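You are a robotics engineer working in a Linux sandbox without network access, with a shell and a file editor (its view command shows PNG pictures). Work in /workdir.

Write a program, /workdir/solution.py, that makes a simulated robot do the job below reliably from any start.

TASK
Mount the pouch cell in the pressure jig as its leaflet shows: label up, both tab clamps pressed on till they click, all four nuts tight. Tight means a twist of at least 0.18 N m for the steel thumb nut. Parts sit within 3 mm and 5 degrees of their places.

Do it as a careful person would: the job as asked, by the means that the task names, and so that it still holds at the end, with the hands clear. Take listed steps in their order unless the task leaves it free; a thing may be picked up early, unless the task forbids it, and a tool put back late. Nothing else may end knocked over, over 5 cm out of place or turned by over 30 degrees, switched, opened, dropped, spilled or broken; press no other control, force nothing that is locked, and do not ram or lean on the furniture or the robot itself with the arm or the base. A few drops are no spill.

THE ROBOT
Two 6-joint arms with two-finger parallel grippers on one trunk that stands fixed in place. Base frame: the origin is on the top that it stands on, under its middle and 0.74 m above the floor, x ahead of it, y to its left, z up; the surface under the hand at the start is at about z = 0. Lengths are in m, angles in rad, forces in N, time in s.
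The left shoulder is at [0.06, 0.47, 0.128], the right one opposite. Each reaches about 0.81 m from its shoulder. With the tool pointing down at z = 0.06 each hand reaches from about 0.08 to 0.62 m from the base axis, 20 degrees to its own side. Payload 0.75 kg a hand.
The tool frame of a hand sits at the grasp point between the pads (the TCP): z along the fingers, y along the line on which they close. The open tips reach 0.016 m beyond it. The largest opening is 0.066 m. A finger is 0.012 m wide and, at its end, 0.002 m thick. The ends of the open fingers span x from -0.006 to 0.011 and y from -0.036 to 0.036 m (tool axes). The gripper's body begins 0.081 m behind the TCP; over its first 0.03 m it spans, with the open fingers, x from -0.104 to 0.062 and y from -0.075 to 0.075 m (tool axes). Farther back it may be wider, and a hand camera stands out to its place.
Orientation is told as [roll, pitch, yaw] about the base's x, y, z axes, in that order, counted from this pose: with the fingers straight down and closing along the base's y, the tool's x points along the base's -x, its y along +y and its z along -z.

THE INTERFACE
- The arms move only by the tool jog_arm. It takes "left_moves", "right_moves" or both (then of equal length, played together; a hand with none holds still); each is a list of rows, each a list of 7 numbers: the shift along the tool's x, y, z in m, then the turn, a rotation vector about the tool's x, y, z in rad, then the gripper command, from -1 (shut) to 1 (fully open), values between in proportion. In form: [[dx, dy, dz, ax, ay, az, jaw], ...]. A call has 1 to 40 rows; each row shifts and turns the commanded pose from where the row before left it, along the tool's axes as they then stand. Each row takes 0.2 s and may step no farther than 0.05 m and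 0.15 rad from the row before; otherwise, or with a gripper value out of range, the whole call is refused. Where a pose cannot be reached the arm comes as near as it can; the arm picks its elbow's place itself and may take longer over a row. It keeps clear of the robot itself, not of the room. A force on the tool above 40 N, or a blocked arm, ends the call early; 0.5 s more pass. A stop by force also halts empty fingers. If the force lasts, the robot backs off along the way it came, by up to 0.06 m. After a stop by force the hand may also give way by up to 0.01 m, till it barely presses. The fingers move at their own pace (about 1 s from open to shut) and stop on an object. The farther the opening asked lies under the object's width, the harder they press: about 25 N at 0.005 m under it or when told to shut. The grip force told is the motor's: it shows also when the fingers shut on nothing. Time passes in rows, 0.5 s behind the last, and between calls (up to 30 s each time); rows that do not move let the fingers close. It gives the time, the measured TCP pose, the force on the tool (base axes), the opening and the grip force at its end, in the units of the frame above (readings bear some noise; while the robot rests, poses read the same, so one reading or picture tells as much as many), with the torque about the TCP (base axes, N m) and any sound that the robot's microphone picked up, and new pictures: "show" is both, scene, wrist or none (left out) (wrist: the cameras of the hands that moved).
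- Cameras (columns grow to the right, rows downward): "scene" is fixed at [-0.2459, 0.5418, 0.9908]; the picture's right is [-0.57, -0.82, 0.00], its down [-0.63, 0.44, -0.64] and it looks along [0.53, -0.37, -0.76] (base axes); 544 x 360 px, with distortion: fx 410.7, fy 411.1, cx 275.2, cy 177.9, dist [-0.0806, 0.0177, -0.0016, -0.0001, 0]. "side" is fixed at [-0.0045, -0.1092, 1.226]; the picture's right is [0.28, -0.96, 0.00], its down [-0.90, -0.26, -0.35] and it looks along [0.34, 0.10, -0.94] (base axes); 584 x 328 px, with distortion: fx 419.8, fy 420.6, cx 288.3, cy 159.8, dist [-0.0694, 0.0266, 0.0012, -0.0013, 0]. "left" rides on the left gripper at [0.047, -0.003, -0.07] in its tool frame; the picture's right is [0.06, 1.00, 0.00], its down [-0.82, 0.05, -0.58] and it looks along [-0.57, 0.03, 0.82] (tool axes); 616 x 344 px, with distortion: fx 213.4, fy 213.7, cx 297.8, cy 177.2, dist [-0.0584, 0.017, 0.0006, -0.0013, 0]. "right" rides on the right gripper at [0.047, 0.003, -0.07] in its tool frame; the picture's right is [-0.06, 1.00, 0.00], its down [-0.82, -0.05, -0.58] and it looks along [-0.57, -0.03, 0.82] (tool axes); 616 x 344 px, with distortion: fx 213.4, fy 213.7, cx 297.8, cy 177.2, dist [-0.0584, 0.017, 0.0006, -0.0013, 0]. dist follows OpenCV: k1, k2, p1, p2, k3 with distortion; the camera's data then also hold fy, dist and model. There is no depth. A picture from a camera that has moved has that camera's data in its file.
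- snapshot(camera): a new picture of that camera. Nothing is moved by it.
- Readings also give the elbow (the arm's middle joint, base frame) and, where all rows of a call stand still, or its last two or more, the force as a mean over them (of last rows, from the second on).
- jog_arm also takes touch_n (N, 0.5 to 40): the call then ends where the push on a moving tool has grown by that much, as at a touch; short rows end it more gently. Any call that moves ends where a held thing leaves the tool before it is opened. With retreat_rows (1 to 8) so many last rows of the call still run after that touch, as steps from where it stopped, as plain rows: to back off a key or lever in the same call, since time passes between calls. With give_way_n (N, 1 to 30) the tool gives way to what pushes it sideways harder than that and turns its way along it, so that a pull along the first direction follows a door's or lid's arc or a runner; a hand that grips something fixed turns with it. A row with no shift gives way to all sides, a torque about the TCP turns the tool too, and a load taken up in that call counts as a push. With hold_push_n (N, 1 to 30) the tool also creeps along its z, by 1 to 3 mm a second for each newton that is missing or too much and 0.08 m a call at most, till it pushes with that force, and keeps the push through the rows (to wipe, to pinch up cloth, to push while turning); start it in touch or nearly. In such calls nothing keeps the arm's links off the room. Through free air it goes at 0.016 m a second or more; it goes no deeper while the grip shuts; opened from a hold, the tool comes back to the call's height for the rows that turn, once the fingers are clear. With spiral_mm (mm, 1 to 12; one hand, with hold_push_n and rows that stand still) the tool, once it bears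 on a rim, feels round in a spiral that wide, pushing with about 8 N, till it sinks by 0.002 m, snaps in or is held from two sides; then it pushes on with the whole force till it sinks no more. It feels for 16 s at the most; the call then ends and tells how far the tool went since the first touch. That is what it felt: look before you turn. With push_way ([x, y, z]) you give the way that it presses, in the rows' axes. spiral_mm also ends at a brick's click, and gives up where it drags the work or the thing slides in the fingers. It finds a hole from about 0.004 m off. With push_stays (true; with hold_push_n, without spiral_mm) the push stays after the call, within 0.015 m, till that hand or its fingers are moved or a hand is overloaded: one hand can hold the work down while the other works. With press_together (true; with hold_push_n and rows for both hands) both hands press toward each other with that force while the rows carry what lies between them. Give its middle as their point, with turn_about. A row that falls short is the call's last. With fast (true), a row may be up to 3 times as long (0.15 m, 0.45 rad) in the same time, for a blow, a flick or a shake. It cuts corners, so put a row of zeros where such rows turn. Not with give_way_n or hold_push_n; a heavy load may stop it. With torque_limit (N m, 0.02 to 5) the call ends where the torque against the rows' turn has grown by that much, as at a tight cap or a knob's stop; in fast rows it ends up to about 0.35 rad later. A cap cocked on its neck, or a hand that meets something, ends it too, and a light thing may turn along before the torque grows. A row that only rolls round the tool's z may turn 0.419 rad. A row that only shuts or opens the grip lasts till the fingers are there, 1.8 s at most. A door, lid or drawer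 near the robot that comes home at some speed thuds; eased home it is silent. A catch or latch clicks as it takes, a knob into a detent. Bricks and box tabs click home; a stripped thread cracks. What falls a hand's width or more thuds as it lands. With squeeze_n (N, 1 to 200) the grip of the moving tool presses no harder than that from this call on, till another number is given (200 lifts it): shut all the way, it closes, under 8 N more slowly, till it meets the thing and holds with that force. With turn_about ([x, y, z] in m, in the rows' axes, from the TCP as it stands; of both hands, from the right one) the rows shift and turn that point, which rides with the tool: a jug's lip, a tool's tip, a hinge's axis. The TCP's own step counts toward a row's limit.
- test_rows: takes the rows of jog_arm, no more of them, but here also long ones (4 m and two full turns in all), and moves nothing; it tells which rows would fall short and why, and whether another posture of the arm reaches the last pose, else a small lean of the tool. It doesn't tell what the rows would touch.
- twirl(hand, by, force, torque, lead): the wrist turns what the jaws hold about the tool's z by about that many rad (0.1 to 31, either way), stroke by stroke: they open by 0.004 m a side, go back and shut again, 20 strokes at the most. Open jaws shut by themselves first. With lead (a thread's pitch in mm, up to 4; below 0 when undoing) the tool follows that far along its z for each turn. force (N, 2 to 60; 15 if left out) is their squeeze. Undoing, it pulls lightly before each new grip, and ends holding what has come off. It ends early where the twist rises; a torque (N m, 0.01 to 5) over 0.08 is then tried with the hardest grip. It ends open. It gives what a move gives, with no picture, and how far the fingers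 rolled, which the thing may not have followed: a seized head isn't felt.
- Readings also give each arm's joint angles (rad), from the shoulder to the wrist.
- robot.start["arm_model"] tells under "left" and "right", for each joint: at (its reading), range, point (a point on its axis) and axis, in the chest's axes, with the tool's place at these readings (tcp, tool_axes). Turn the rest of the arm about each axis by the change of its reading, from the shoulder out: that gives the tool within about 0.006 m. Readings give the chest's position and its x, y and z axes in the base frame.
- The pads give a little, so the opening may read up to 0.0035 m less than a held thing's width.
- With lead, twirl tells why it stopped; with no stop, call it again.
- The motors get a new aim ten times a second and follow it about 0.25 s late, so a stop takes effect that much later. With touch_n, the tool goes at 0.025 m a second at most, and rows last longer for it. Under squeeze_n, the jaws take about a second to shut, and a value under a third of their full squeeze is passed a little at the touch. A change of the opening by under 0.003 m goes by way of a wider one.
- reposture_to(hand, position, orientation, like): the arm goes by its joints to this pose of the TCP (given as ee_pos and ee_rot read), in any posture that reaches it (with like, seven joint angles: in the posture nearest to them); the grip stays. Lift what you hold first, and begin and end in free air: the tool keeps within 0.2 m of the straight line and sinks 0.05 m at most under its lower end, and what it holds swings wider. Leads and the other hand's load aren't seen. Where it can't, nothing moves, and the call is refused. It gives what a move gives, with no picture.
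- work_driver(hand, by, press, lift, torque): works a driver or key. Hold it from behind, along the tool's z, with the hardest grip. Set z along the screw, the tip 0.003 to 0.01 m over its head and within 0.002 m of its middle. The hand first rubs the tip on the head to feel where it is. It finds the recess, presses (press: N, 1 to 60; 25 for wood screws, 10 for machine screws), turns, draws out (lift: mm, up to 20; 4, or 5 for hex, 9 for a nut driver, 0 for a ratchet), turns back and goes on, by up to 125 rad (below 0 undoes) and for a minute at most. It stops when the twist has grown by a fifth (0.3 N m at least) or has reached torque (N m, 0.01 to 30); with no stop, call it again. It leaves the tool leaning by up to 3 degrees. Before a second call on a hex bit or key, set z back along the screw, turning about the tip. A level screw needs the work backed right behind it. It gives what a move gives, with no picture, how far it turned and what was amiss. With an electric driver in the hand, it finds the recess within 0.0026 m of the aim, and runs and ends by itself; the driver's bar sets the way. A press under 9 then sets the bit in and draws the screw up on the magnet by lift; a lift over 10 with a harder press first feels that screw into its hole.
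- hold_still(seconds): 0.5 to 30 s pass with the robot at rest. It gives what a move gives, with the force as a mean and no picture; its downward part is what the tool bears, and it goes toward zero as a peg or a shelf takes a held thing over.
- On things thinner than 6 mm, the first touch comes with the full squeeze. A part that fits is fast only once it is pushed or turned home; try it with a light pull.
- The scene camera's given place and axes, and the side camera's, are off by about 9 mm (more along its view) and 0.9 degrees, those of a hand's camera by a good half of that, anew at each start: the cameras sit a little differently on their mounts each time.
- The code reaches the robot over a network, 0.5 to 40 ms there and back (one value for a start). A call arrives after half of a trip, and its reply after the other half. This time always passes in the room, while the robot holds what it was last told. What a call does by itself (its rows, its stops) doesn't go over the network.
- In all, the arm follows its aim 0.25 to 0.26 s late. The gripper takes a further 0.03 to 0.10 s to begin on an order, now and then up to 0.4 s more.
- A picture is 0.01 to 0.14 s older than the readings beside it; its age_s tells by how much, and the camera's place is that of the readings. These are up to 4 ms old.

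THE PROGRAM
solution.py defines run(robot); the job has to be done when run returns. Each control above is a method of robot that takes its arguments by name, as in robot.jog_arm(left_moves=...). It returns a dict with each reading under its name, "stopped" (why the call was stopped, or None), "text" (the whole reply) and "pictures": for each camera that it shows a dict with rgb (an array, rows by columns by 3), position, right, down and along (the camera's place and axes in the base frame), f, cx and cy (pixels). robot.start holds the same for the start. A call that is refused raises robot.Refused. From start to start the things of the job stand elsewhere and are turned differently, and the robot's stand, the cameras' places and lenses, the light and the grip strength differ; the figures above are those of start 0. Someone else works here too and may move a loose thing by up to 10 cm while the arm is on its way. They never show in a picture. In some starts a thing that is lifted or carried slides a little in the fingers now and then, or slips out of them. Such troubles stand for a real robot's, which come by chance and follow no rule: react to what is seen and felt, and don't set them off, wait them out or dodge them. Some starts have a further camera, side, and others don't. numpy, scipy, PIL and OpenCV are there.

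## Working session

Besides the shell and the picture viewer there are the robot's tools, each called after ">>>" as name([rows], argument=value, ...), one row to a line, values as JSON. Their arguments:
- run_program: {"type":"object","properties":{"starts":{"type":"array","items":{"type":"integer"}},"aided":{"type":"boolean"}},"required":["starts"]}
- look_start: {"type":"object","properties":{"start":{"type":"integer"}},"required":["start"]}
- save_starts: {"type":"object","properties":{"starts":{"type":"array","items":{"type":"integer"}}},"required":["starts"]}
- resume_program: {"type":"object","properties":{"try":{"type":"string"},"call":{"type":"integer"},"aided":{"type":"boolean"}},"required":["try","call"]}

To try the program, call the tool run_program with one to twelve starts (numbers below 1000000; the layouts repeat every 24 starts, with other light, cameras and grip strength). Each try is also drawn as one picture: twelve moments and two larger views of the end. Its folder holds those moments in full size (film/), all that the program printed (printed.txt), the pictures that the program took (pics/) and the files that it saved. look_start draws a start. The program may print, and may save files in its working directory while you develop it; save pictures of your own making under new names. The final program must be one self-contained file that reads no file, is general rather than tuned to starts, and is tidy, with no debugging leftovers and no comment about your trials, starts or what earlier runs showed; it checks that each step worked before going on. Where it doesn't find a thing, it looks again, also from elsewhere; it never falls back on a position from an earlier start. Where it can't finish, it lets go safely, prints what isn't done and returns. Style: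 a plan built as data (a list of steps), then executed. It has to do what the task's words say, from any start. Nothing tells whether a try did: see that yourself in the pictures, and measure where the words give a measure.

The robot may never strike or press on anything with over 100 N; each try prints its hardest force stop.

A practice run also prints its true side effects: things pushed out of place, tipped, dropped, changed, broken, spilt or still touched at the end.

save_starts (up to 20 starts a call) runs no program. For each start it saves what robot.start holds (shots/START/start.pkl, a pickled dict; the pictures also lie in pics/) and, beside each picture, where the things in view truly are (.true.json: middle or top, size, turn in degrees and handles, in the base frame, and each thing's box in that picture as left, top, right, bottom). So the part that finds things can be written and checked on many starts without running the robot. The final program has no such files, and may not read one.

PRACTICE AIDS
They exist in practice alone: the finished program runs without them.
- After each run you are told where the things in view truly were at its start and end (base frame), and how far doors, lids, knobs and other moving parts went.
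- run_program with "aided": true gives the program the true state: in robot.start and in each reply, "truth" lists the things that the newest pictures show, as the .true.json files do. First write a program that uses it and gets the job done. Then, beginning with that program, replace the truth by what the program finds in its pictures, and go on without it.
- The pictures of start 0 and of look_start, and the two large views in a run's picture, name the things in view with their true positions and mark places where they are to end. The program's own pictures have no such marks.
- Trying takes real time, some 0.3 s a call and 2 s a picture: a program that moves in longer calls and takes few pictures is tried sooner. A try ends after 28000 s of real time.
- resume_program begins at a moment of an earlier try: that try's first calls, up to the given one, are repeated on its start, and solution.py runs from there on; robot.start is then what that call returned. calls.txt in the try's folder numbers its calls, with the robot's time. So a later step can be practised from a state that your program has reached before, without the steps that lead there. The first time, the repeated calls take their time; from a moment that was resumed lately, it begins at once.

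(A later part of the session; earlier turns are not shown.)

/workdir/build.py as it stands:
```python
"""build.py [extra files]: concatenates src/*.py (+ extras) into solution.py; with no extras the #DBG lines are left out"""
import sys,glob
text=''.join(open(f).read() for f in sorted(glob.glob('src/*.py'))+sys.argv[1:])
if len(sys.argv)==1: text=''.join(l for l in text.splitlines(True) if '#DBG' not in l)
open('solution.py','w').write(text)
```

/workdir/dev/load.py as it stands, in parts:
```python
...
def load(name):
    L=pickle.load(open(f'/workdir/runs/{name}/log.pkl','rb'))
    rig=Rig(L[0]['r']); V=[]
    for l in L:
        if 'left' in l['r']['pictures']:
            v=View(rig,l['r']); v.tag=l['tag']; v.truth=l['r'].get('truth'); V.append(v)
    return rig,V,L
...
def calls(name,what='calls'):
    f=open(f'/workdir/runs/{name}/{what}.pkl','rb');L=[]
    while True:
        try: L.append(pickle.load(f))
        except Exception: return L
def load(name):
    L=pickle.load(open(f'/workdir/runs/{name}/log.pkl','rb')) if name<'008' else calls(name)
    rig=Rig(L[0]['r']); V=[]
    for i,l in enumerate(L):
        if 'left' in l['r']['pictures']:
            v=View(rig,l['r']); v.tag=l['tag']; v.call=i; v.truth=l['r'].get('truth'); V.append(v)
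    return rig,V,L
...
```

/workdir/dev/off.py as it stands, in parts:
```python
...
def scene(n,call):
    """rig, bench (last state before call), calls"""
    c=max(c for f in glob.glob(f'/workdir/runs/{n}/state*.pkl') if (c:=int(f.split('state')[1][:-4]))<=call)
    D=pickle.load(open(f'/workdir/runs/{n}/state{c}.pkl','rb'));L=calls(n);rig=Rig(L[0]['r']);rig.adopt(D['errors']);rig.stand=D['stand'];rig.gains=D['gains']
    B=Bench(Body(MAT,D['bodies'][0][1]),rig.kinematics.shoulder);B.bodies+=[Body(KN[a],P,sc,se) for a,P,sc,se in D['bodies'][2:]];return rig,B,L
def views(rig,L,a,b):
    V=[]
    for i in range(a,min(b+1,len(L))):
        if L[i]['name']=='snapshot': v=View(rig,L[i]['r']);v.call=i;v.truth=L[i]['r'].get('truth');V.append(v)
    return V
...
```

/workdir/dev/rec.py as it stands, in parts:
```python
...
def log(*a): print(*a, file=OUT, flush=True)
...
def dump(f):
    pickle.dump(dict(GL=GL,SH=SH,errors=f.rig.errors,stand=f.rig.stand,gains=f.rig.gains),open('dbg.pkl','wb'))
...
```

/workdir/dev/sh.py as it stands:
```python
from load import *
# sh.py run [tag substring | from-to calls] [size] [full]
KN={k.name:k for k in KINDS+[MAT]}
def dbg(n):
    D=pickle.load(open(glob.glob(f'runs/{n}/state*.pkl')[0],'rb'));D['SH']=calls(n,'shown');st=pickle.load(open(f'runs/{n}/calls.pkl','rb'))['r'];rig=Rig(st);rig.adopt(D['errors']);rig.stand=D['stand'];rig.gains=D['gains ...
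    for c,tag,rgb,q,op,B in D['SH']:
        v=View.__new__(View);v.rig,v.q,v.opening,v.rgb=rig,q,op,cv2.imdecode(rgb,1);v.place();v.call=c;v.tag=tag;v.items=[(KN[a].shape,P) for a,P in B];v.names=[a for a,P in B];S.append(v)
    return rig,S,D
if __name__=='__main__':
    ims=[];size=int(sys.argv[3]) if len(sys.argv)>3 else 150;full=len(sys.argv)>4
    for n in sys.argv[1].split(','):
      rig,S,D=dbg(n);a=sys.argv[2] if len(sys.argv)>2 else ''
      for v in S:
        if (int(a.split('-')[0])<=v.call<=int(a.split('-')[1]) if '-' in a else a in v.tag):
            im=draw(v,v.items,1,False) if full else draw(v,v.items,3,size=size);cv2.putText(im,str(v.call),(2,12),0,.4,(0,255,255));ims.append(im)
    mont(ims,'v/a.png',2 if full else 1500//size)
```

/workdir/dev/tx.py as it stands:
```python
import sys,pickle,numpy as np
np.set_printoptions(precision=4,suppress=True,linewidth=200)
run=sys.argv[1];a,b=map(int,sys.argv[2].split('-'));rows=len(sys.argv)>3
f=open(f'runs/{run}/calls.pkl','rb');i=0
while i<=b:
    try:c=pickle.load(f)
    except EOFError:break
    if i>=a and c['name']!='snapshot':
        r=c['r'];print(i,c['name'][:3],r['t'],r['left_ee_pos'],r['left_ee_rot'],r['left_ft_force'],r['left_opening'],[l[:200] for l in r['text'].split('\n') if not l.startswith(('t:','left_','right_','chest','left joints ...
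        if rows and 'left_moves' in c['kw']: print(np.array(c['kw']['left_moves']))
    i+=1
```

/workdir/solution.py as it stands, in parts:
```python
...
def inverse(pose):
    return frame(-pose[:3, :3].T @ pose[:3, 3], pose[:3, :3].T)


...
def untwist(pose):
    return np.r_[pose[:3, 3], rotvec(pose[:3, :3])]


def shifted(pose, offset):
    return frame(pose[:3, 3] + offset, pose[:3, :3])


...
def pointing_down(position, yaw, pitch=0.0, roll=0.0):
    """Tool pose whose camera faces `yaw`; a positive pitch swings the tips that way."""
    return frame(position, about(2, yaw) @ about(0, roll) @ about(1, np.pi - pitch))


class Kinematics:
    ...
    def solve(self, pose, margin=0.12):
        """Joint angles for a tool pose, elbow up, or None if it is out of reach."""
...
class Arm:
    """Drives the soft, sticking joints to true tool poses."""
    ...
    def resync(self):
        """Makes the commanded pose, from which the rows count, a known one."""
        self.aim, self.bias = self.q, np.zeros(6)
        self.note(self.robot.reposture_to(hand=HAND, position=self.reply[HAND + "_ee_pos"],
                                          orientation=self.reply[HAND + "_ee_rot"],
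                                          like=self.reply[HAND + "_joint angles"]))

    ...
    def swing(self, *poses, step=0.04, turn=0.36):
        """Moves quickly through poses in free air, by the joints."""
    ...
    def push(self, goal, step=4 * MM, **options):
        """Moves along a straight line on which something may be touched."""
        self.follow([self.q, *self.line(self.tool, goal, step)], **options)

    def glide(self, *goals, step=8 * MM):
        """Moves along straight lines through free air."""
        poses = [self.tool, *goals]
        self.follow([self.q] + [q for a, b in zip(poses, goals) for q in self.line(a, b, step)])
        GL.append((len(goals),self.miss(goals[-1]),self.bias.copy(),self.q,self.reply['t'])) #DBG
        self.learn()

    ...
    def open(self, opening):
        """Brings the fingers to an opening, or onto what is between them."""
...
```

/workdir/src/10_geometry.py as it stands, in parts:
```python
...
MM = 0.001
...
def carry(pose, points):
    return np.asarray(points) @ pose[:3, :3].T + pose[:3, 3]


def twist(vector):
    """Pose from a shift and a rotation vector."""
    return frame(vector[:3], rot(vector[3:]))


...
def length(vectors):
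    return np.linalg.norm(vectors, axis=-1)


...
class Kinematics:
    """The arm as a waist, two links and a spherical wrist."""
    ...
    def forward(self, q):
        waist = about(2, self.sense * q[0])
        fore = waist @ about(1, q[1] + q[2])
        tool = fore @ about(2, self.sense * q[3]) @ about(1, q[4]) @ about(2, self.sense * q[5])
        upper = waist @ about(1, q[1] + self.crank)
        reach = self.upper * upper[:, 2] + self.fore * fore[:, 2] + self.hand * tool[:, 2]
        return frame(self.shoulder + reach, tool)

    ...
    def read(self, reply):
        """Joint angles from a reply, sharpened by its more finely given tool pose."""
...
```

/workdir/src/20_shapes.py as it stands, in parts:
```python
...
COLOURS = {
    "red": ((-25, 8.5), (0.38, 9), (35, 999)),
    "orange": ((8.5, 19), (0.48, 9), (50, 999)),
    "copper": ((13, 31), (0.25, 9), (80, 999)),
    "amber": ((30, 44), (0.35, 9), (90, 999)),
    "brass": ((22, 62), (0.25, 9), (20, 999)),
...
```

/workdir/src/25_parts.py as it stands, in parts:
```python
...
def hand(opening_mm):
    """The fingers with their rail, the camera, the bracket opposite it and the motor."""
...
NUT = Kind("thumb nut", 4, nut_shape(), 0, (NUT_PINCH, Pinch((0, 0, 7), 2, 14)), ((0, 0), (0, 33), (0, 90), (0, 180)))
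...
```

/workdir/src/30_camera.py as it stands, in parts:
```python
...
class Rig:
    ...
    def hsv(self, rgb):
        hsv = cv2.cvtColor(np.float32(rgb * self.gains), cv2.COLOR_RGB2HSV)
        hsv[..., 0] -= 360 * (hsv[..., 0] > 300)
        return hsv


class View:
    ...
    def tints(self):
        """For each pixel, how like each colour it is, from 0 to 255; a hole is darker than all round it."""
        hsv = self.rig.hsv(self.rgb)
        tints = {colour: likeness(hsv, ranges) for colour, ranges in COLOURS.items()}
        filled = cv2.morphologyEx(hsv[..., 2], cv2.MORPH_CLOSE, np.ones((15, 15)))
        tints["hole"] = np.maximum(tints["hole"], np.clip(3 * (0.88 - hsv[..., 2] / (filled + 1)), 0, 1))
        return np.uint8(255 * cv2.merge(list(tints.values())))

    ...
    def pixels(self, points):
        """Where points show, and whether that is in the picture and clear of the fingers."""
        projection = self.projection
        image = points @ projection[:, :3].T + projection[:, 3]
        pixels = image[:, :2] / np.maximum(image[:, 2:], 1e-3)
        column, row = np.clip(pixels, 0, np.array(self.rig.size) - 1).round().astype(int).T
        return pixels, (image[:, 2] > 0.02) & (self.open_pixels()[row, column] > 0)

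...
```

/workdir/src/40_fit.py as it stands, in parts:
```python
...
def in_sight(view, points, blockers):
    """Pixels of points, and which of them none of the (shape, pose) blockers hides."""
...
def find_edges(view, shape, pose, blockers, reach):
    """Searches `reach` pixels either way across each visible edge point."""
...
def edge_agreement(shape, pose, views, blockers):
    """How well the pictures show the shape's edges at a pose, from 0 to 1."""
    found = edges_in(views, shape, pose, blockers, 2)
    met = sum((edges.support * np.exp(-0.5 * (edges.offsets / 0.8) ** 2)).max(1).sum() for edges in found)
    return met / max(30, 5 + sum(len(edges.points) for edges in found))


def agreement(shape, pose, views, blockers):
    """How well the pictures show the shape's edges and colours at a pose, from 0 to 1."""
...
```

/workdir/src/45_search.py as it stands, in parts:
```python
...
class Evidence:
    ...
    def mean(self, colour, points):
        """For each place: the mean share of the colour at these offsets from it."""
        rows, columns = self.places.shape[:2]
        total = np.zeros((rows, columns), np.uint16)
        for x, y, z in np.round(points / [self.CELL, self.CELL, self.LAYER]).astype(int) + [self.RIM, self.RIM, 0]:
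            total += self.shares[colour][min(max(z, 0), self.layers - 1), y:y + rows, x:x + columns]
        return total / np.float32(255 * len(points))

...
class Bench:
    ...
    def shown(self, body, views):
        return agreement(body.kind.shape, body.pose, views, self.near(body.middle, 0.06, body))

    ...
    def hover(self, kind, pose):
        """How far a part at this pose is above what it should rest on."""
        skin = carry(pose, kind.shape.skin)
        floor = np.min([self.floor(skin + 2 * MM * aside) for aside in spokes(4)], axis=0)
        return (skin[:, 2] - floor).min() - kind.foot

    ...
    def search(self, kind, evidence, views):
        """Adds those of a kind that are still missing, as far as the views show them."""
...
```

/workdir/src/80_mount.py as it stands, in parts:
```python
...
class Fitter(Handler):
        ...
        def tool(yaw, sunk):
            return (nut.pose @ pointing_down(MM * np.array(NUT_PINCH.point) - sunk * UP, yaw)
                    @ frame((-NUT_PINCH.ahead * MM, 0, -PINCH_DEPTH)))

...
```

```bash
cd /workdir && python dev/tx.py 041_start142 81-122 | sed "s/'stops so far: 1, the hardest at 40 N'//" | cut -c1-330; cd dev; cat > cm.py <<'E'
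from off import *
n=sys.argv[1];a,b=map(int,sys.argv[2].split('-'))
L=calls(n);K=Kinematics(L[0]['r']);T=None
for i in range(1,b+1):
    c=L[i]
    if c['name']=='reposture_to': T=K.forward(K.read(L[i-1]['r']))
    if c['name']=='jog_arm':
        for row in c['kw']['left_moves']: T=T@twist(np.array(row[:6]))
        if 'now the measured' in c['r']['text']: T=K.forward(K.read(c['r']))
    if i>=a and c['name']!='snapshot':
        M=K.forward(K.read(c['r']));print(i,(M-T)[:3,3]/MM,end=' | ')
E
python cm.py 041_start142 50-135
```

```text
81 jog 133.3 [0.1987, 0.3633, 0.023] [0.047, 0.338, 0.69] [-2.1, -0.3, -0.4] 0.066 []
82 jog 135.1 [0.1977, 0.3634, 0.0221] [0.047, 0.34, 0.693] [-4.7, 1.4, -0.6] 0.066 []
83 jog 136.8 [0.199, 0.3624, 0.0217] [0.04, 0.337, 0.691] [-3.8, 3.1, 4.8] 0.0653 []
84 jog 138.5 [0.1978, 0.362, 0.022] [0.047, 0.337, 0.685] [-0.6, -0.7, -1.9] 0.0663 []
85 jog 140.3 [0.1985, 0.3632, 0.0243] [0.044, 0.335, 0.684] [-2.6, 0.4, 0.3] 0.0663 []
86 jog 142.0 [0.1985, 0.3634, 0.0234] [0.044, 0.337, 0.684] [-2.1, 0.4, 1.1] 0.0663 []
87 jog 143.7 [0.1983, 0.3634, 0.0227] [0.042, 0.335, 0.688] [-3.8, 1.0, -0.5] 0.0663 []
88 jog 145.6 [0.1986, 0.3633, 0.0228] [0.042, 0.335, 0.688] [-4.6, 1.9, 0.2] 0.0489 []
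89 jog 147.7 [0.1991, 0.3645, 0.0607] [0.038, 0.323, 0.688] [-1.7, -0.5, -2.0] 0.0489 []
91 jog 150.0 [0.3478, 0.4227, 0.0713] [0.093, 0.398, -0.41] [-3.8, 0.0, -0.6] 0.0489 []
93 jog 151.9 [0.3497, 0.4226, 0.038] [0.089, 0.419, -0.414] [-0.7, 0.2, 0.3] 0.0489 []
94 jog 153.7 [0.3483, 0.4228, 0.0313] [0.089, 0.421, -0.414] [1.9, -0.9, -0.9] 0.0489 []
95 jog 154.8 [0.3484, 0.4228, 0.0314] [0.089, 0.419, -0.414] [1.6, 0.2, -1.3] 0.0619 []
96 jog 156.5 [0.3479, 0.423, 0.0746] [0.092, 0.414, -0.412] [3.5, 0.3, -3.1] 0.0619 []
97 jog 158.5 [0.322, 0.4343, 0.0976] [-0.035, 0.021, -1.976] [6.2, -2.2, 1.4] 0.066 []
99 jog 160.8 [0.3224, 0.435, 0.0976] [0.03, 0.024, -0.077] [2.6, 0.0, 0.6] 0.066 []
101 jog 163.0 [0.3223, 0.4349, 0.0977] [0.016, -0.037, 1.817] [0.1, -0.5, -0.7] 0.066 []
103 jog 165.9 [0.3232, 0.4349, 0.066] [0.017, 0.031, -0.449] [-2.5, 0.6, -1.9] 0.066 []
105 jog 167.6 [0.323, 0.4339, 0.0496] [0.018, 0.03, -0.454] [-1.4, -0.3, -0.6] 0.066 []
106 jog 169.4 [0.3253, 0.4337, 0.0299] [0.019, 0.03, -0.456] [-2.7, 0.2, -2.0] 0.066 []
108 jog 171.2 [0.3257, 0.4336, 0.0266] [0.017, 0.026, -0.454] [-5.5, 1.7, 0.9] 0.066 []
109 jog 173.0 [0.3257, 0.4339, 0.026] [0.016, 0.028, -0.456] [-6.1, 1.0, -1.4] 0.066 []
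110 jog 174.7 [0.3246, 0.4338, 0.0251] [0.016, 0.028, -0.454] [0.5, -0.1, -0.6] 0.066 []
111 jog 176.4 [0.3258, 0.4333, 0.0254] [0.018, 0.026, -0.457] [5.2, -1.6, -0.1] 0.066 []
112 jog 178.1 [0.325, 0.4336, 0.0248] [0.017, 0.028, -0.459] [4.6, -1.1, -1.7] 0.066 []
113 jog 179.8 [0.3236, 0.4337, 0.0244] [0.014, 0.03, -0.461] [-1.8, -0.7, -0.8] 0.066 []
114 jog 181.7 [0.3259, 0.4342, 0.0251] [0.016, 0.03, -0.454] [2.0, -0.3, -0.6] 0.066 []
115 jog 183.3 [0.3261, 0.434, 0.0252] [0.015, 0.028, -0.456] [1.3, -1.2, 0.0] 0.0489 []
116 jog 185.4 [0.3258, 0.4344, 0.0654] [0.019, 0.021, -0.454] [6.9, -0.4, -1.4] 0.0489 []
118 jog 189.3 [0.2086, 0.1936, 0.1465] [0.047, -0.08, 0.194] [-2.7, 5.9, -3.4] 0.0489 []
120 jog 192.9 [0.1929, 0.1889, 0.0758] [0.035, -0.084, 0.187] [0.6, -1.0, 0.9] 0.0489 []
122 jog 194.9 [0.1957, 0.1897, 0.0684] [0.033, -0.08, 0.183] [-1.5, 3.5, -0.1] 0.0489 []
50 [-2.1  3.2 -0.8] | 52 [-1.5  2.3 -0.8] | 53 [-2.5  2.2 -1.6] | 55 [-1.2  1.4  0.7] | 56 [-1.1  1.4  1.8] | 57 [-0.7  1.3  2.9] | 58 [-0.4  1.1  4.1] | 59 [0. 0. 0.] | 60 [-0.   0.   0.2] | 61 [-0.5  0.6 -1.4] | 62 [-0.2  0.2 -0.2] | 63 [-1.7  1.4 -3.6] | 64 [-1.7  1.1 -4.7] | 66 [-0.6  1.9 -6. ] | 68 [-1.   1.7 -6.3] | 70 [-2.7  2.1 -2.7] | 72 [-1.5  1.5 -2.6] | 74 [-1.1  2.2 -3. ] | 76 [-2.3  1.2 -2.3] | 78 [-2.7  1.5 -2.1] | 79 [-3.4  1.8 -2.6] | 81 [-1.9  1.6  0.4] | 82 [-1.8  1.6  1.2] | 83 [-0.4  0.5  2. ] | 84 [ 0.  -0.4  3.1] | 85 [ 0.9 -0.3  6.5] | 86 [ 1.6 -0.3  8. ] | 87 [ 2.2 -0.5  9.2] | 88 [ 2.4 -0.6  9.3] | 89 [ 2.6 -0.1  9.2] | 91 [ 2.6 -1.6  9.1] | 93 [ 3.1 -1.4 10.5] | 94 [ 3.1 -1.6  9.5] | 95 [ 3.3 -1.7  9.7] | 96 [ 3.1 -0.9  7.6] | 97 [ 2.3 -2.2  8.8] | 99 [ 2.7 -1.4  8.9] | 101 [ 2.5 -1.5  8.8] | 103 [ 1.4 -0.8  9.8] | 105 [ 1.1 -1.1  9.3] | 106 [ 1.4 -0.9  9.7] | 108 [ 1.9 -1.1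 10.4] | 109 [ 2.2 -0.8  9.7] | 110 [ 1.4 -0.8  8.9] | 111 [ 2.5 -1.   9.1] | 112 [ 2.  -0.7  8.6] | 113 [ 0.7 -0.7  8.1] | 114 [ 2.1 -0.1  8.9] | 115 [ 2.3 -0.4  9.1] | 116 [ 2.2 -0.6  9.1] | 118 [1.6 2.3 5.8] | 120 [2.1 1.5 6.9] | 122 [2.3 2.4 7.5] | 123 [3.  2.4 6.8] | 124 [2.7 2.3 6.1] | 125 [3.6 2.  6.2] | 126 [3.8 1.5 6. ] | 127 [3.3 2.8 5.8] | 128 [3.4 2.4 6.6] | 129 [3.5 2.3 6.7] | 130 [3.1 1.1 5.7] | 131 [3.1 1.1 5.7] | 133 [ 1.5 -1.3  9.6] | 135 [ 1.3 -0.8 10.9] | 
```

```bash
cd /workdir/dev && cat > g2.py <<'E'
from off import *
L=calls('041_start140');K=Kinematics(L[0]['r'])
for i,op in ((496,43),(497,43),(497,66)):
    T=K.forward(K.read(L[i]['r']));S=hand(op);p=carry(T,S.skin);r=length(p[:,:2])
    print(i,op,[(z,int(r[m].min()/MM)) for z in range(0,280,20) if (m:=(p[:,2]>=z*MM)&(p[:,2]<(z+20)*MM)).any()])
rig,B,L=scene('041_start140',497);print(rig.stand[:3,3]/MM, rig.errors[:6].round(3).tolist())
T=rig.tool(K.read(L[497]['r']));p=carry(T,hand(43).skin);r=length(p[:,:2]);print([(z,int(r[m].min()/MM)) for z in range(0,280,20) if (m:=(p[:,2]>=z*MM)&(p[:,2]<(z+20)*MM)).any()])
E
python g2.py; cd ..; python dev/sh.py 041_start140 493-495 420 full; grep -l "out of reach" runs/0[234]*/log.txt
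```

```text
496 43 [(20, 59), (40, 55), (60, 53), (80, 50), (100, 50), (120, 50), (140, 52), (160, 49), (180, 52), (200, 57), (220, 75), (240, 79), (260, 84)]
497 43 [(0, 58), (20, 54), (40, 51), (60, 49), (80, 48), (100, 49), (120, 51), (140, 47), (160, 51), (180, 55), (200, 73), (220, 78), (240, 82), (260, 86)]
497 66 [(0, 52), (20, 50), (40, 48), (60, 48), (80, 47), (100, 49), (120, 51), (140, 47), (160, 51), (180, 55), (200, 73), (220, 78), (240, 82), (260, 86)]
[-0.  -0.   0.3] [0.0, -0.0, 0.005, 0.017, 0.038, -0.099]
[(0, 67), (20, 64), (40, 61), (60, 58), (80, 48), (100, 48), (120, 50), (140, 53), (160, 57), (180, 72), (200, 76), (220, 79), (240, 82), (260, 86)]
runs/024_start12/log.txt
runs/025_start0/log.txt
runs/025_start3/log.txt
runs/025_start9/log.txt
runs/031_start57/log.txt
runs/031_start69/log.txt
runs/031_start70/log.txt
runs/033_start91/log.txt
runs/033_start92/log.txt
runs/037_start115/log.txt
runs/041_start139/log.txt
runs/041_start140/log.txt
```

View /workdir/v/a.png

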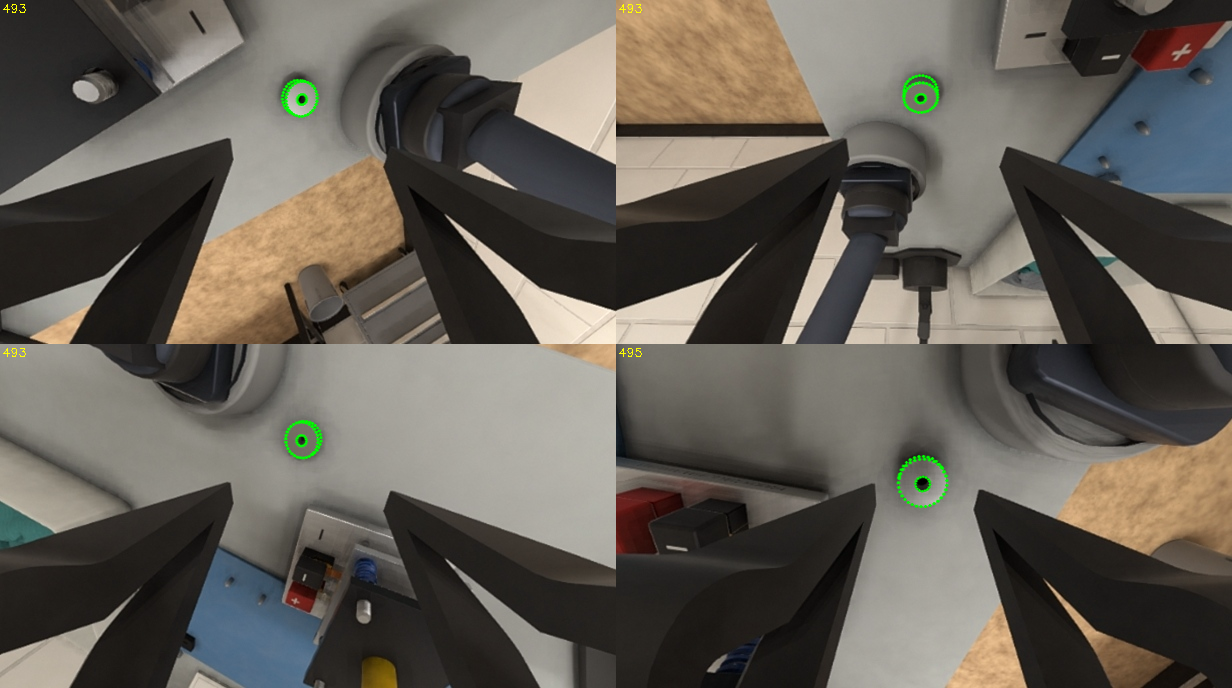

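```bash
cd /workdir && ls dev/x_*; cp solution.py /tmp/sol041.py; cp -r src src_old7; cat > dev/x_pole.py <<'E'

def run(robot):
    arm=Arm(robot);arm.resync();K=arm.rig.kinematics
    def test(*poses):
        T=[K.forward(arm.aim),*poses]
        return robot.test_rows(left_moves=[[*untwist(inverse(a)@b).round(9).tolist(),1.0] for a,b in zip(T,T[1:])])['text']
    rng=np.random.default_rng(0);out=[]
    arm.swing(pointing_down([0.2,0.2,0.3],-1.2),pointing_down([0.12,0.17,0.3],-1.3))
    for n in range(70):
        b=rng.uniform(0.1,1.6);z=rng.choice([0.018,0.018,0.03,0.06,0.12]);yaw=-1.4+rng.uniform(-2.6,2.6);pitch=rng.uniform(-.45,.45)
        P=lambda r,z:pointing_down([r*np.cos(b),r*np.sin(b),z],yaw,pitch)
        if any(K.solve(p) is None for p in (P(.2,.3),P(.2,z),P(.04,z))): continue
        rs=np.linspace(.2,.04,33)
        t=test(P(.2,.3),*[P(r,z) for r in rs]);out.append((b,z,yaw,pitch,t))
    log(out[0][-1][:600]);pickle.dump(out,open('pole.pkl','wb'))
    G=K.forward(np.array([1.676,0.202,2.058,-0.108,0.667,-2.611]))
    arm.jaws=.043
    arm.swing(shifted(G,[0.03,0.05,0.25]),shifted(G,[0,0,.04]))
    for z in (.02,-.003):
        try: arm.glide(shifted(G,[0,0,z]))
        except Trouble as e: log(z,e)
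    log(arm.reply['left_ee_pos'])
    arm.open(.051)
    T=K.forward(arm.aim)
    for d in [(0,0,10),(0,0,40),(0,0,100),(0,3,10),(0,10,10),(0,20,20),(10,0,10),(-10,0,10),(0,-10,10)]:
        log(d,test(shifted(T,MM*np.array(d)))[:200])
    for d in [(0,0,40),(2,5,15),(5,12,30),(10,25,40)]:
        try: arm.push(shifted(arm.tool,MM*np.array(d)),45*MM);log('ok',d,arm.reply['left_ee_pos'],arm.reply['left_ft_force']);break
        except Trouble as e: log(d,e,arm.reply['left_ee_pos'],re.findall('left hand out.*',arm.reply['text']))
E
python build.py dev/rec.py dev/x_pole.py
```

```text
dev/x_body.py
dev/x_drop.py
dev/x_drop2.py
dev/x_low.py
dev/x_meas.py
dev/x_resync.py
dev/x_tight.py
```

>>> run_program(starts=[0], aided=true)

```text
start 0: the program ran to its end; ended at 17 s after 76 calls; force stops 0; side effects: none; picture: runs/042_start0/film.png
truly, at the start (base frame, m): jig base middle [0.307, 0.212, 0.056], turned 14.0 degrees; silicone pad middle [0.108, 0.233, 0.004], turned -144.0 degrees; silicone pad middle [0.156, 0.364, 0.004], turned -3.0 degrees; pouch cell middle [0.4, 0.422, 0.011], turned -37.0 degrees; pressure plate middle [0.475, 0.28, 0.02], turned -90.0 degrees; black top plate middle [0.475, 0.12, 0.021], turned -90.0 degrees; blue spring middle [0.336, 0.089, 0.021], turned -14.0 degrees; blue spring middle [0.174, 0.188, 0.015], turned -28.0 degrees; blue spring middle [0.274, 0.09, 0.021], turned -112.0 degrees; blue spring middle [0.419, -0.055, 0.021], turned -92.0 degrees; black tab clamp middle [0.535, 0.018, 0.016], turned 38.0 degrees; red tab clamp middle [0.299, 0.422, 0.016], turned -95.0 degrees; steel thumb nut middle [0.071, 0.107, 0.007], turned 79.0 degrees; steel thumb nut middle [0.134, 0.13, 0.007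], turned 98.0 degrees; steel thumb nut middle [0.117, -0.058, 0.007], turned 43.0 degrees; steel thumb nut middle [0.505, -0.058, 0.013], turned 144.0 degrees
truly, at the end (base frame, m): jig base middle [0.307, 0.212, 0.056], turned 14.0 degrees; silicone pad middle [0.108, 0.233, 0.004], turned -144.0 degrees; silicone pad middle [0.156, 0.364, 0.004], turned -3.0 degrees; pouch cell middle [0.4, 0.422, 0.011], turned -37.0 degrees; pressure plate middle [0.475, 0.28, 0.02], turned -90.0 degrees; black top plate middle [0.475, 0.12, 0.021], turned -90.0 degrees; blue spring middle [0.336, 0.089, 0.021], turned -14.0 degrees; blue spring middle [0.174, 0.188, 0.015], turned -28.0 degrees; blue spring middle [0.274, 0.09, 0.021], turned -112.0 degrees; blue spring middle [0.419, -0.055, 0.021], turned -92.0 degrees; black tab clamp middle [0.535, 0.018, 0.016], turned 38.0 degrees; red tab clamp middle [0.299, 0.422, 0.016], turned -95.0 degrees; steel thumb nut middle [0.071, 0.107, 0.007], turned 79.0 degrees; steel thumb nut middle [0.134, 0.13, 0.007], turned 98.0 degrees; steel thumb nut middle [0.117, -0.058, 0.007], turned 43.0 degrees; steel thumb nut middle [0.505, -0.058, 0.013], turned 144.0 degrees
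```

```bash
cd /workdir; cat runs/042_start0/log.txt
```

```text
left hand would fall short: row 22, 23, 24, 25, 26, 27, 28, 29, 30, 31, 32, 33, 34 (row 22: the arm would meet the robot's body; short by 0.004 m and 0.0 rad; no clear posture reaches the last pose from here)
   STOP [0] chest axes: [[1.0, 0.0, 0.0], [0.0, 1.0, 0.0], [0.0, 0.0, 1.0]]
-0.003 the arm did not get through: out of reach
[0.0325, 0.0788, 0.0198]
(0, 0, 10) every row is in reach
(0, 0, 40) every row is in reach
(0, 0, 100) every row is in reach
(0, 3, 10) every row is in reach
(0, 10, 10) every row is in reach
(0, 20, 20) every row is in reach
(10, 0, 10) every row is in reach
(-10, 0, 10) every row is in reach
(0, -10, 10) left hand would fall short: row 1 (row 1: the arm would meet the robot's body; short by 0.011 m and 0.0 rad; no clear posture reaches the last pose from here)
ok (0, 0, 40) [0.0321, 0.077, 0.0625] [0.1, -1.7, -1.7]
```

```bash
cd /workdir/dev && cat > g3.py <<'E'
from off import *
L=calls('042_start0');K=Kinematics(L[0]['r'])
D=pickle.load(open('/workdir/runs/042_start0/pole.pkl','rb'));rs=np.linspace(.2,.04,33);R=[]
S=hand(66)
for b,z,yaw,pitch,t in D:
    m=re.search(r"\(row (\d+): (.*?); short by ([\d.]+)",t)
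    if not m or 'body' not in m[2] or int(m[1])<3: print('?',t[-150:]);continue
    r=rs[int(m[1])-2]+float(m[3]);T=pointing_down([r*np.cos(b),r*np.sin(b),z],yaw,pitch);p=carry(T,S.points);rr=length(p[:,:2])
    R.append((b,z,yaw,pitch,r,[rr[m].min()/MM if (m:=(p[:,2]>=lo*MM)&(p[:,2]<hi*MM)).any() else 999 for lo,hi in ((0,50),(50,100),(100,150),(150,200),(200,400))]))
for r in sorted(R,key=lambda r:min(r[5])): print('b %.2f z %.3f yaw %.1f pitch %.2f r %.3f'%r[:5],np.int32(r[5]))
E
python g3.py
```

```text
Traceback (most recent call last):
  File "/workdir/dev/g3.py", line 2, in <module>
    L=calls('042_start0');K=Kinematics(L[0]['r'])
                                       ~^^^
IndexError: list index out of range
```

```bash
cd /workdir/dev && sed -i "s/L=calls('042_start0')/L=calls('041_start140')/" g3.py && python g3.py
```

```text
? every row is in reach
? every row is in reach
? every row is in reach
? every row is in reach
b 0.71 z 0.060 yaw -3.0 pitch -0.37 r 0.082 [71 27  6  1  0]
b 0.94 z 0.030 yaw -1.9 pitch 0.29 r 0.070 [58 56  3  0  2]
b 1.19 z 0.120 yaw 0.5 pitch 0.04 r 0.063 [999 999  27  16   0]
b 1.11 z 0.060 yaw -2.3 pitch 0.19 r 0.093 [82 75 67  1  8]
b 0.97 z 0.120 yaw -0.5 pitch -0.27 r 0.063 [999 999  15   4   1]
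b 1.40 z 0.060 yaw -1.4 pitch -0.30 r 0.085 [80 43  3  1 16]
b 0.27 z 0.060 yaw -0.2 pitch 0.38 r 0.081 [64 25  5  2  2]
b 0.58 z 0.060 yaw -3.0 pitch 0.16 r 0.083 [69 59 46  3  2]
b 0.29 z 0.120 yaw -3.6 pitch -0.39 r 0.071 [999 999  16   3   4]
b 0.56 z 0.030 yaw -2.6 pitch 0.33 r 0.072 [72 72 20  3 15]
b 0.57 z 0.030 yaw -3.0 pitch 0.34 r 0.071 [55 55 13  3  9]
b 1.13 z 0.120 yaw -0.4 pitch -0.10 r 0.071 [999 999  26   4   4]
b 1.19 z 0.060 yaw 0.9 pitch 0.28 r 0.096 [82 53 19  5  5]
b 0.99 z 0.030 yaw -2.0 pitch 0.35 r 0.072 [66 67 20  5 19]
b 0.69 z 0.060 yaw 0.7 pitch 0.06 r 0.075 [71 59  8  5 16]
b 0.74 z 0.018 yaw 1.1 pitch 0.25 r 0.102 [65 24 18 16  6]
b 1.04 z 0.060 yaw -1.7 pitch 0.41 r 0.068 [55 55 59 12  6]
b 0.57 z 0.030 yaw 0.6 pitch 0.39 r 0.123 [97 26 22 24  9]
b 1.42 z 0.018 yaw -2.2 pitch 0.45 r 0.070 [53 57 20 10 27]
b 1.55 z 0.120 yaw 0.5 pitch 0.43 r 0.098 [999 999  30  10  10]
b 0.81 z 0.030 yaw -0.0 pitch 0.37 r 0.112 [55 19 11 40 38]
b 0.85 z 0.120 yaw -1.2 pitch 0.26 r 0.060 [999 999  20  17  12]
b 0.78 z 0.120 yaw -2.8 pitch -0.40 r 0.128 [999 999  79  13  13]
b 1.43 z 0.018 yaw -1.5 pitch -0.24 r 0.161 [127  24  15  70  61]
b 0.30 z 0.060 yaw -0.2 pitch 0.02 r 0.075 [53 39 27 15 15]
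b 0.94 z 0.018 yaw -2.7 pitch -0.23 r 0.127 [85 32 15 28 36]
b 0.83 z 0.030 yaw -3.0 pitch 0.42 r 0.083 [56 56 37 17 23]
b 1.40 z 0.060 yaw -3.7 pitch -0.11 r 0.093 [56 37 17 18 46]
b 1.59 z 0.060 yaw -1.6 pitch 0.23 r 0.100 [97 92 86 18 27]
b 0.39 z 0.060 yaw -0.9 pitch 0.42 r 0.098 [60 35 18 18 53]
b 1.32 z 0.018 yaw 0.7 pitch 0.10 r 0.091 [52 37 20 19 27]
b 0.97 z 0.030 yaw -3.0 pitch 0.28 r 0.087 [54 49 39 22 22]
b 0.71 z 0.030 yaw 0.7 pitch -0.41 r 0.056 [ 52  55  23  41 110]
b 0.97 z 0.060 yaw -1.3 pitch 0.02 r 0.084 [56 33 24 25 26]
b 1.04 z 0.018 yaw 1.0 pitch -0.12 r 0.080 [70 24 27 52 63]
b 0.29 z 0.018 yaw -0.6 pitch 0.10 r 0.108 [53 29 27 46 50]
b 0.91 z 0.060 yaw 0.8 pitch -0.41 r 0.060 [53 53 27 31 78]
b 0.21 z 0.030 yaw -1.4 pitch 0.22 r 0.103 [56 44 27 62 72]
b 0.64 z 0.030 yaw -1.0 pitch -0.16 r 0.105 [56 46 29 60 63]
b 0.72 z 0.018 yaw -0.3 pitch 0.39 r 0.124 [55 30 30 61 64]
b 1.18 z 0.018 yaw -0.1 pitch 0.01 r 0.112 [55 31 31 65 66]
b 0.65 z 0.030 yaw -3.6 pitch 0.14 r 0.101 [55 42 31 49 74]
b 0.23 z 0.018 yaw 1.1 pitch 0.06 r 0.105 [52 33 31 42 50]
b 1.49 z 0.018 yaw -3.7 pitch 0.31 r 0.119 [54 32 32 62 65]
b 1.54 z 0.018 yaw -3.2 pitch 0.43 r 0.108 [59 33 32 67 82]
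b 1.43 z 0.018 yaw -3.4 pitch -0.19 r 0.109 [59 33 33 68 76]
b 1.06 z 0.030 yaw -3.8 pitch -0.44 r 0.104 [ 58  46  34  66 111]
b 0.93 z 0.018 yaw 0.4 pitch -0.32 r 0.074 [ 50  35  35  60 101]
b 1.35 z 0.030 yaw -2.8 pitch 0.34 r 0.093 [54 49 51 36 36]
b 0.10 z 0.030 yaw 0.5 pitch -0.42 r 0.072 [ 53  59  38  54 126]
b 0.23 z 0.018 yaw -1.9 pitch 0.34 r 0.096 [ 55  51  41  38 112]
b 0.20 z 0.060 yaw -1.8 pitch 0.42 r 0.090 [54 42 40 43 43]
b 0.98 z 0.018 yaw -1.1 pitch 0.28 r 0.101 [ 55  49  46  47 101]
b 1.22 z 0.060 yaw 0.5 pitch -0.23 r 0.085 [54 49 47 47 52]
b 1.33 z 0.060 yaw 0.3 pitch -0.44 r 0.090 [53 48 48 58 74]
b 0.79 z 0.060 yaw 0.1 pitch -0.37 r 0.084 [54 53 50 52 71]
```

```bash
cd /workdir/dev && sed -n 1,75p ../src/20_shapes.py; cat > g4.py <<'E'
from off import *
n='041_start135'
rig,B,L=scene(n,868);V=views(rig,L,863,868)
f=open(f'/workdir/runs/{n}/shown.pkl','rb')
while True:
    r=pickle.load(f)
    if r[0]==868: P=r[5][0][1];break
S=NUT.shape
print(edge_agreement(S,P,V,[]),agreement(S,P,V,[]),B.hover(NUT,P)/MM,P[2,:3])
for v in V:
    px,seen=in_sight(v,carry(P,S.spots),[(S,P)])
    for c in set(S.colours):
        m=seen&(S.colours==c)
        if m.any(): x,y=px[m].round().astype(int).T;print(c,m.sum(),v.tints[y,x,list(COLOURS).index(c)].mean().round(),rig.hsv(v.rgb[y,x][None])[0].mean(0).round(2).tolist(),end=' | ')
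    print(edge_agreement(S,P,[v],[]))
ims=[]
for v in V:
    x,y=v.pixels(carry(P,S.middle)[None])[0][0].astype(int);ims.append(cv2.resize(v.rgb[y-35:y+35,x-35:x+35,::-1],None,fx=6,fy=6,interpolation=cv2.INTER_CUBIC))
    e=find_edges(v,S,P,[],2)
    for p in e.pixels: cv2.circle(ims[-1],tuple(np.int32((p-[x-35,y-35]+.5)*6)),1,(0,255,0),-1)
cv2.imwrite('/workdir/v/a.png',np.hstack(ims))
E
python g4.py
```

```text
# ---------------------------------------------------------------- shapes

# Ranges of hue (degrees), saturation and brightness in a picture balanced on the blue mat.
ANY = (-999, 999)
MAT_RGB = np.array([73, 100, 131])
COLOURS = {
    "red": ((-25, 8.5), (0.38, 9), (35, 999)),
    "orange": ((8.5, 19), (0.48, 9), (50, 999)),
    "copper": ((13, 31), (0.25, 9), (80, 999)),
    "amber": ((30, 44), (0.35, 9), (90, 999)),
    "brass": ((22, 62), (0.25, 9), (20, 999)),
    "yellow": ((41, 53), (0.5, 9), (50, 999)),
    "mat": ((205, 216.5), (0.3, 0.55), (60, 999)),
    "blue": ((217, 240), (0.36, 9), (15, 999)),
    "black": (ANY, ANY, (-99, 68)),
    "hole": (ANY, ANY, (-99, 72)),
    "steel": (ANY, (-9, 0.32), (40, 999)),
    "metal": (ANY, (-9, 0.22), (62, 999)),
    "mirror": (ANY, ANY, ANY),
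    "white": (ANY, (-9, 0.3), (135, 999)),
}


def likeness(hsv, ranges):
    """How well colours fall into a colour's ranges, from 0 to 1."""
    ranges = np.float32(ranges)
    inside = np.minimum(hsv - ranges[..., 0], ranges[..., 1] - hsv) / np.float32([5, 0.14, 40])
    return np.clip(0.5 + np.minimum(np.minimum(inside[..., 0], inside[..., 1]), inside[..., 2]), 0, 1)


@dataclass
class Piece:
    """A convex solid or a flat mark, sampled along its edges and over its faces."""
    colour: str
    planes: np.ndarray      # bounding planes; none for a flat mark
    points: np.ndarray      # points on the edges
    tangents: np.ndarray    # the edge's direction at each point
    flanks: np.ndarray      # the normals of the two faces that meet there
    radii: np.ndarray       # not zero for a point of a cylinder's axis that stands for its side
    spots: np.ndarray       # points on the faces

    def moved(self, pose):
        turn = pose[:3, :3].T
        return Piece(self.colour, self.planes @ inverse(pose), carry(pose, self.points), self.tangents @ turn,
                     self.flanks @ turn, self.radii, carry(pose, self.spots))


def fractions(size, step):
    count = max(1, int(size / step + 0.63))
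    return ((np.arange(count) + 0.5) / count)[:, None]


def face_spots(a, b, c, d):
    step = np.clip(np.sqrt(length(b - a) * length(d - a)) / 5, 2 * MM, 8 * MM)
    along, across = fractions(length(b - a), step), fractions(length(d - a), step)[:, None]
    return ((a + along * (b - a)) * (1 - across) + (d + along * (c - d)) * across).reshape(-1, 3)


def face_planes(bottom, top):
    corners = np.vstack([bottom, bottom[:1], top[:1]])
    normals = np.vstack([unit(np.cross(np.roll(bottom, -1, 0) - bottom, top - bottom)), -UP, UP])
    return np.c_[normals, -(normals * corners).sum(1)]


def rectangle(x, y, z):
    (x0, x1), (y0, y1) = sorted(x), sorted(y)
    return MM * np.array([[x0, y0, z], [x1, y0, z], [x1, y1, z], [x0, y1, z]])


def block(colour, x, y, z, top=None):
    """A box from its ranges in mm; `top` gives other x and y ranges at the upper end."""
    bottom, top = rectangle(x, y, z[0]), rectangle(*(top or (x, y)), z[1])
    lines, flanks, faces, planes = list(zip(top, np.roll(top, -1, 0))), [(UP, -UP)] * 4, [top], np.zeros((0, 4))
0.4404856430788984 0.2402823358293924 -2.3964974305042355 [ 0. -1. -0.]
metal 21 123.0 [208.9499969482422, 0.1899999976158142, 76.97000122070312] | hole 4 239.0 [148.52999877929688, 0.019999999552965164, 69.30000305175781] | 0.4776832249493714
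metal 22 149.0 [165.4499969482422, 0.15000000596046448, 83.37000274658203] | hole 4 45.0 [211.92999267578125, 0.05000000074505806, 136.1699981689453] | 0.4230088772863912
metal 11 0.0 [209.69000244140625, 0.5099999904632568, 61.15999984741211] | hole 4 233.0 [211.35000610351562, 0.4699999988079071, 55.400001525878906] | 0.3907480987462893
```

View /workdir/v/a.png

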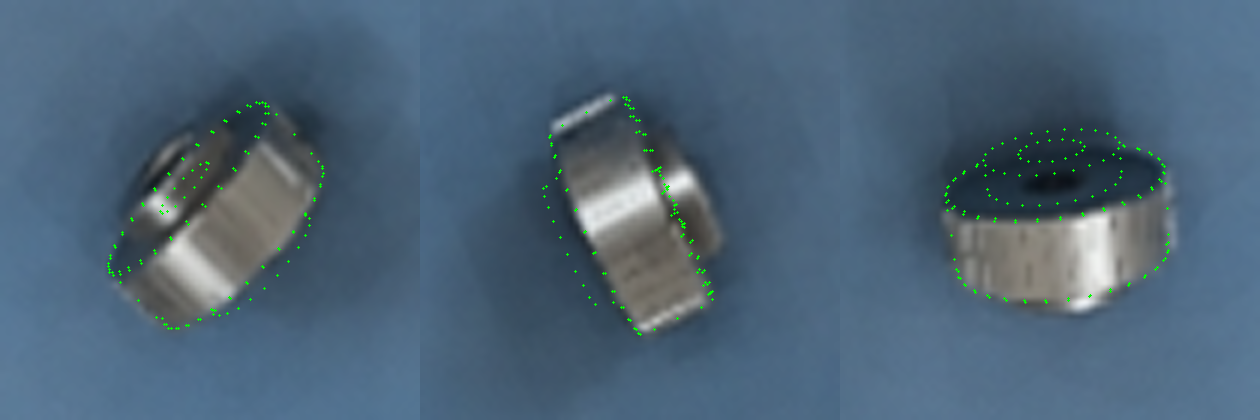

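```bash
cd /workdir && sed -n 75,180p src/20_shapes.py
```

```text
    lines, flanks, faces, planes = list(zip(top, np.roll(top, -1, 0))), [(UP, -UP)] * 4, [top], np.zeros((0, 4))
    if z[1] > z[0]:
        planes = face_planes(bottom, top)
        sides = planes[:4, :3]
        lines += [*zip(bottom, np.roll(bottom, -1, 0)), *zip(bottom, top)]
        flanks = [*zip(sides, [UP] * 4), *zip(sides, [-UP] * 4), *zip(sides, np.roll(sides, 1, 0))]
        faces += [bottom, *zip(bottom, np.roll(bottom, -1, 0), np.roll(top, -1, 0), top)]
    runs = [a + fractions(length(b - a), 2 * MM + length(b - a) / 60) * (b - a) for a, b in lines]
    counts = [len(run) for run in runs]
    return Piece(colour, planes, np.vstack(runs), np.repeat([unit(b - a) for a, b in lines], counts, axis=0),
                 np.repeat(flanks, counts, axis=0), np.zeros(sum(counts)),
                 np.vstack([face_spots(*face) for face in faces]))


def spokes(count):
    angles = np.arange(count) * 2 * np.pi / count
    return np.c_[np.cos(angles), np.sin(angles), np.zeros(count)]


def barrel(colour, centre, radius, z):
    """An upright cylinder from its middle, radius and range of height in mm."""
    rim = spokes(4 * int(3.1 + radius / 2.5))
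    bottom, top, radius = MM * np.r_[centre, z[0]], MM * np.r_[centre, z[1]], MM * radius
    lid = radius * (0.3 * spokes(4) if colour == "hole" else np.vstack([0.5 * spokes(5), 0.75 * rim[::2]]))
    if z[1] == z[0]:
        return Piece(colour, np.zeros((0, 4)), top + radius * rim, np.cross(UP, rim),
                     np.array([(UP, -UP)] * len(rim)), np.zeros(len(rim)), top + lid)
    axis = bottom + fractions(length(top - bottom), 3 * MM) * (top - bottom)
    ring = radius * spokes(12)
    return Piece(colour, face_planes(bottom + ring, top + ring),
                 np.vstack([bottom + radius * rim, top + radius * rim, axis, axis]),
                 np.vstack([np.cross(UP, rim)] * 2 + [UP] * 2 * len(axis)),
                 np.array([(side, end) for end in (-UP, UP) for side in rim] + [(UP, -UP)] * 2 * len(axis)),
                 np.repeat([0, radius, -radius], [2 * len(rim), len(axis), len(axis)]),
                 np.vstack([bottom + lid, top + lid, (axis[::2, None] + ring).reshape(-1, 3)]))


def patch(colour, x, y, z):
    return block(colour, x, y, (z, z))


def disc(colour, centre, radius, z):
    return barrel(colour, centre, radius, (z, z))


def span(middle, half):
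    return middle - half, middle + half


class Shape:
    """Pieces joined to one rigid thing."""

    def __init__(self, *pieces):
        self.pieces = pieces
        for name in ("planes", "points", "tangents", "flanks", "radii"):
            setattr(self, name, np.concatenate([getattr(piece, name) for piece in pieces]))
        counts = [len(piece.points) for piece in pieces]
        self.middles = np.repeat([piece.points.mean(0) for piece in pieces], counts, axis=0)
        self.paints = np.repeat(np.float32([COLOURS[piece.colour] for piece in pieces]), counts, axis=0)
        self.firsts = np.cumsum([0] + [len(piece.planes) for piece in pieces if len(piece.planes)])[:-1]
        spots = [piece.spots[~painted_over(piece.spots, pieces[i + 1:])] for i, piece in enumerate(pieces)]
        colours = np.repeat([piece.colour for piece in pieces], [len(group) for group in spots])
        self.spots, self.colours = np.vstack(spots)[colours != "mirror"], colours[colours != "mirror"]
        self.skin = np.vstack([self.points[self.radii == 0], *spots])
        self.middle = pieces[0].points.mean(0)
        self.top = self.skin[:, 2].max() * UP
        self.size = length(self.skin).max()

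    def heights(self, points):
        return (points @ self.planes[:, :3].T + self.planes[:, 3]).astype(np.float32)

    def distance(self, points):
        """About how far points lie outside the shape."""
        return np.maximum.reduceat(self.heights(points), self.firsts, axis=1).min(1)

    def hides(self, points, eye):
        """Whether the shape stands between each point and the eye."""
        here, there = self.heights(points) + np.float32(0.1 * MM), self.heights(eye)
        crossing = here / (here - there + np.float32(1e-12))
        enters = np.where(here > 0, np.where(there > 0, np.float32(2), crossing), 0)
        leaves = np.where((here <= 0) & (there > 0), crossing, 1)
        return (np.maximum.reduceat(enters, self.firsts, axis=1)
                < np.minimum.reduceat(leaves, self.firsts, axis=1)).any(1)

    def outline(self, eye):
        """The edge points, with those of cylinders where the eye sees their sides."""
        toward = (eye - self.points) * [1, 1, 0]
        sine = np.clip(np.abs(self.radii) / np.maximum(length(toward), 1e-6), 0, 1)[:, None]
        toward = unit(toward)
        return (self.points + np.abs(self.radii)[:, None] * sine * toward
                + self.radii[:, None] * np.sqrt(1 - sine ** 2) * toward[:, [1, 0, 2]] * [-1, 1, 0])


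def painted_over(spots, later_pieces):
    """Which spots lie under one of the flat marks among the later pieces."""
    covered = np.zeros(len(spots), bool)
    for piece in later_pieces:
        if not len(piece.planes):
            low, high = piece.points.min(0) - 0.6 * MM, piece.points.max(0) + 0.6 * MM
            covered |= ((spots > low) & (spots < high)).all(1)
    return covered
```

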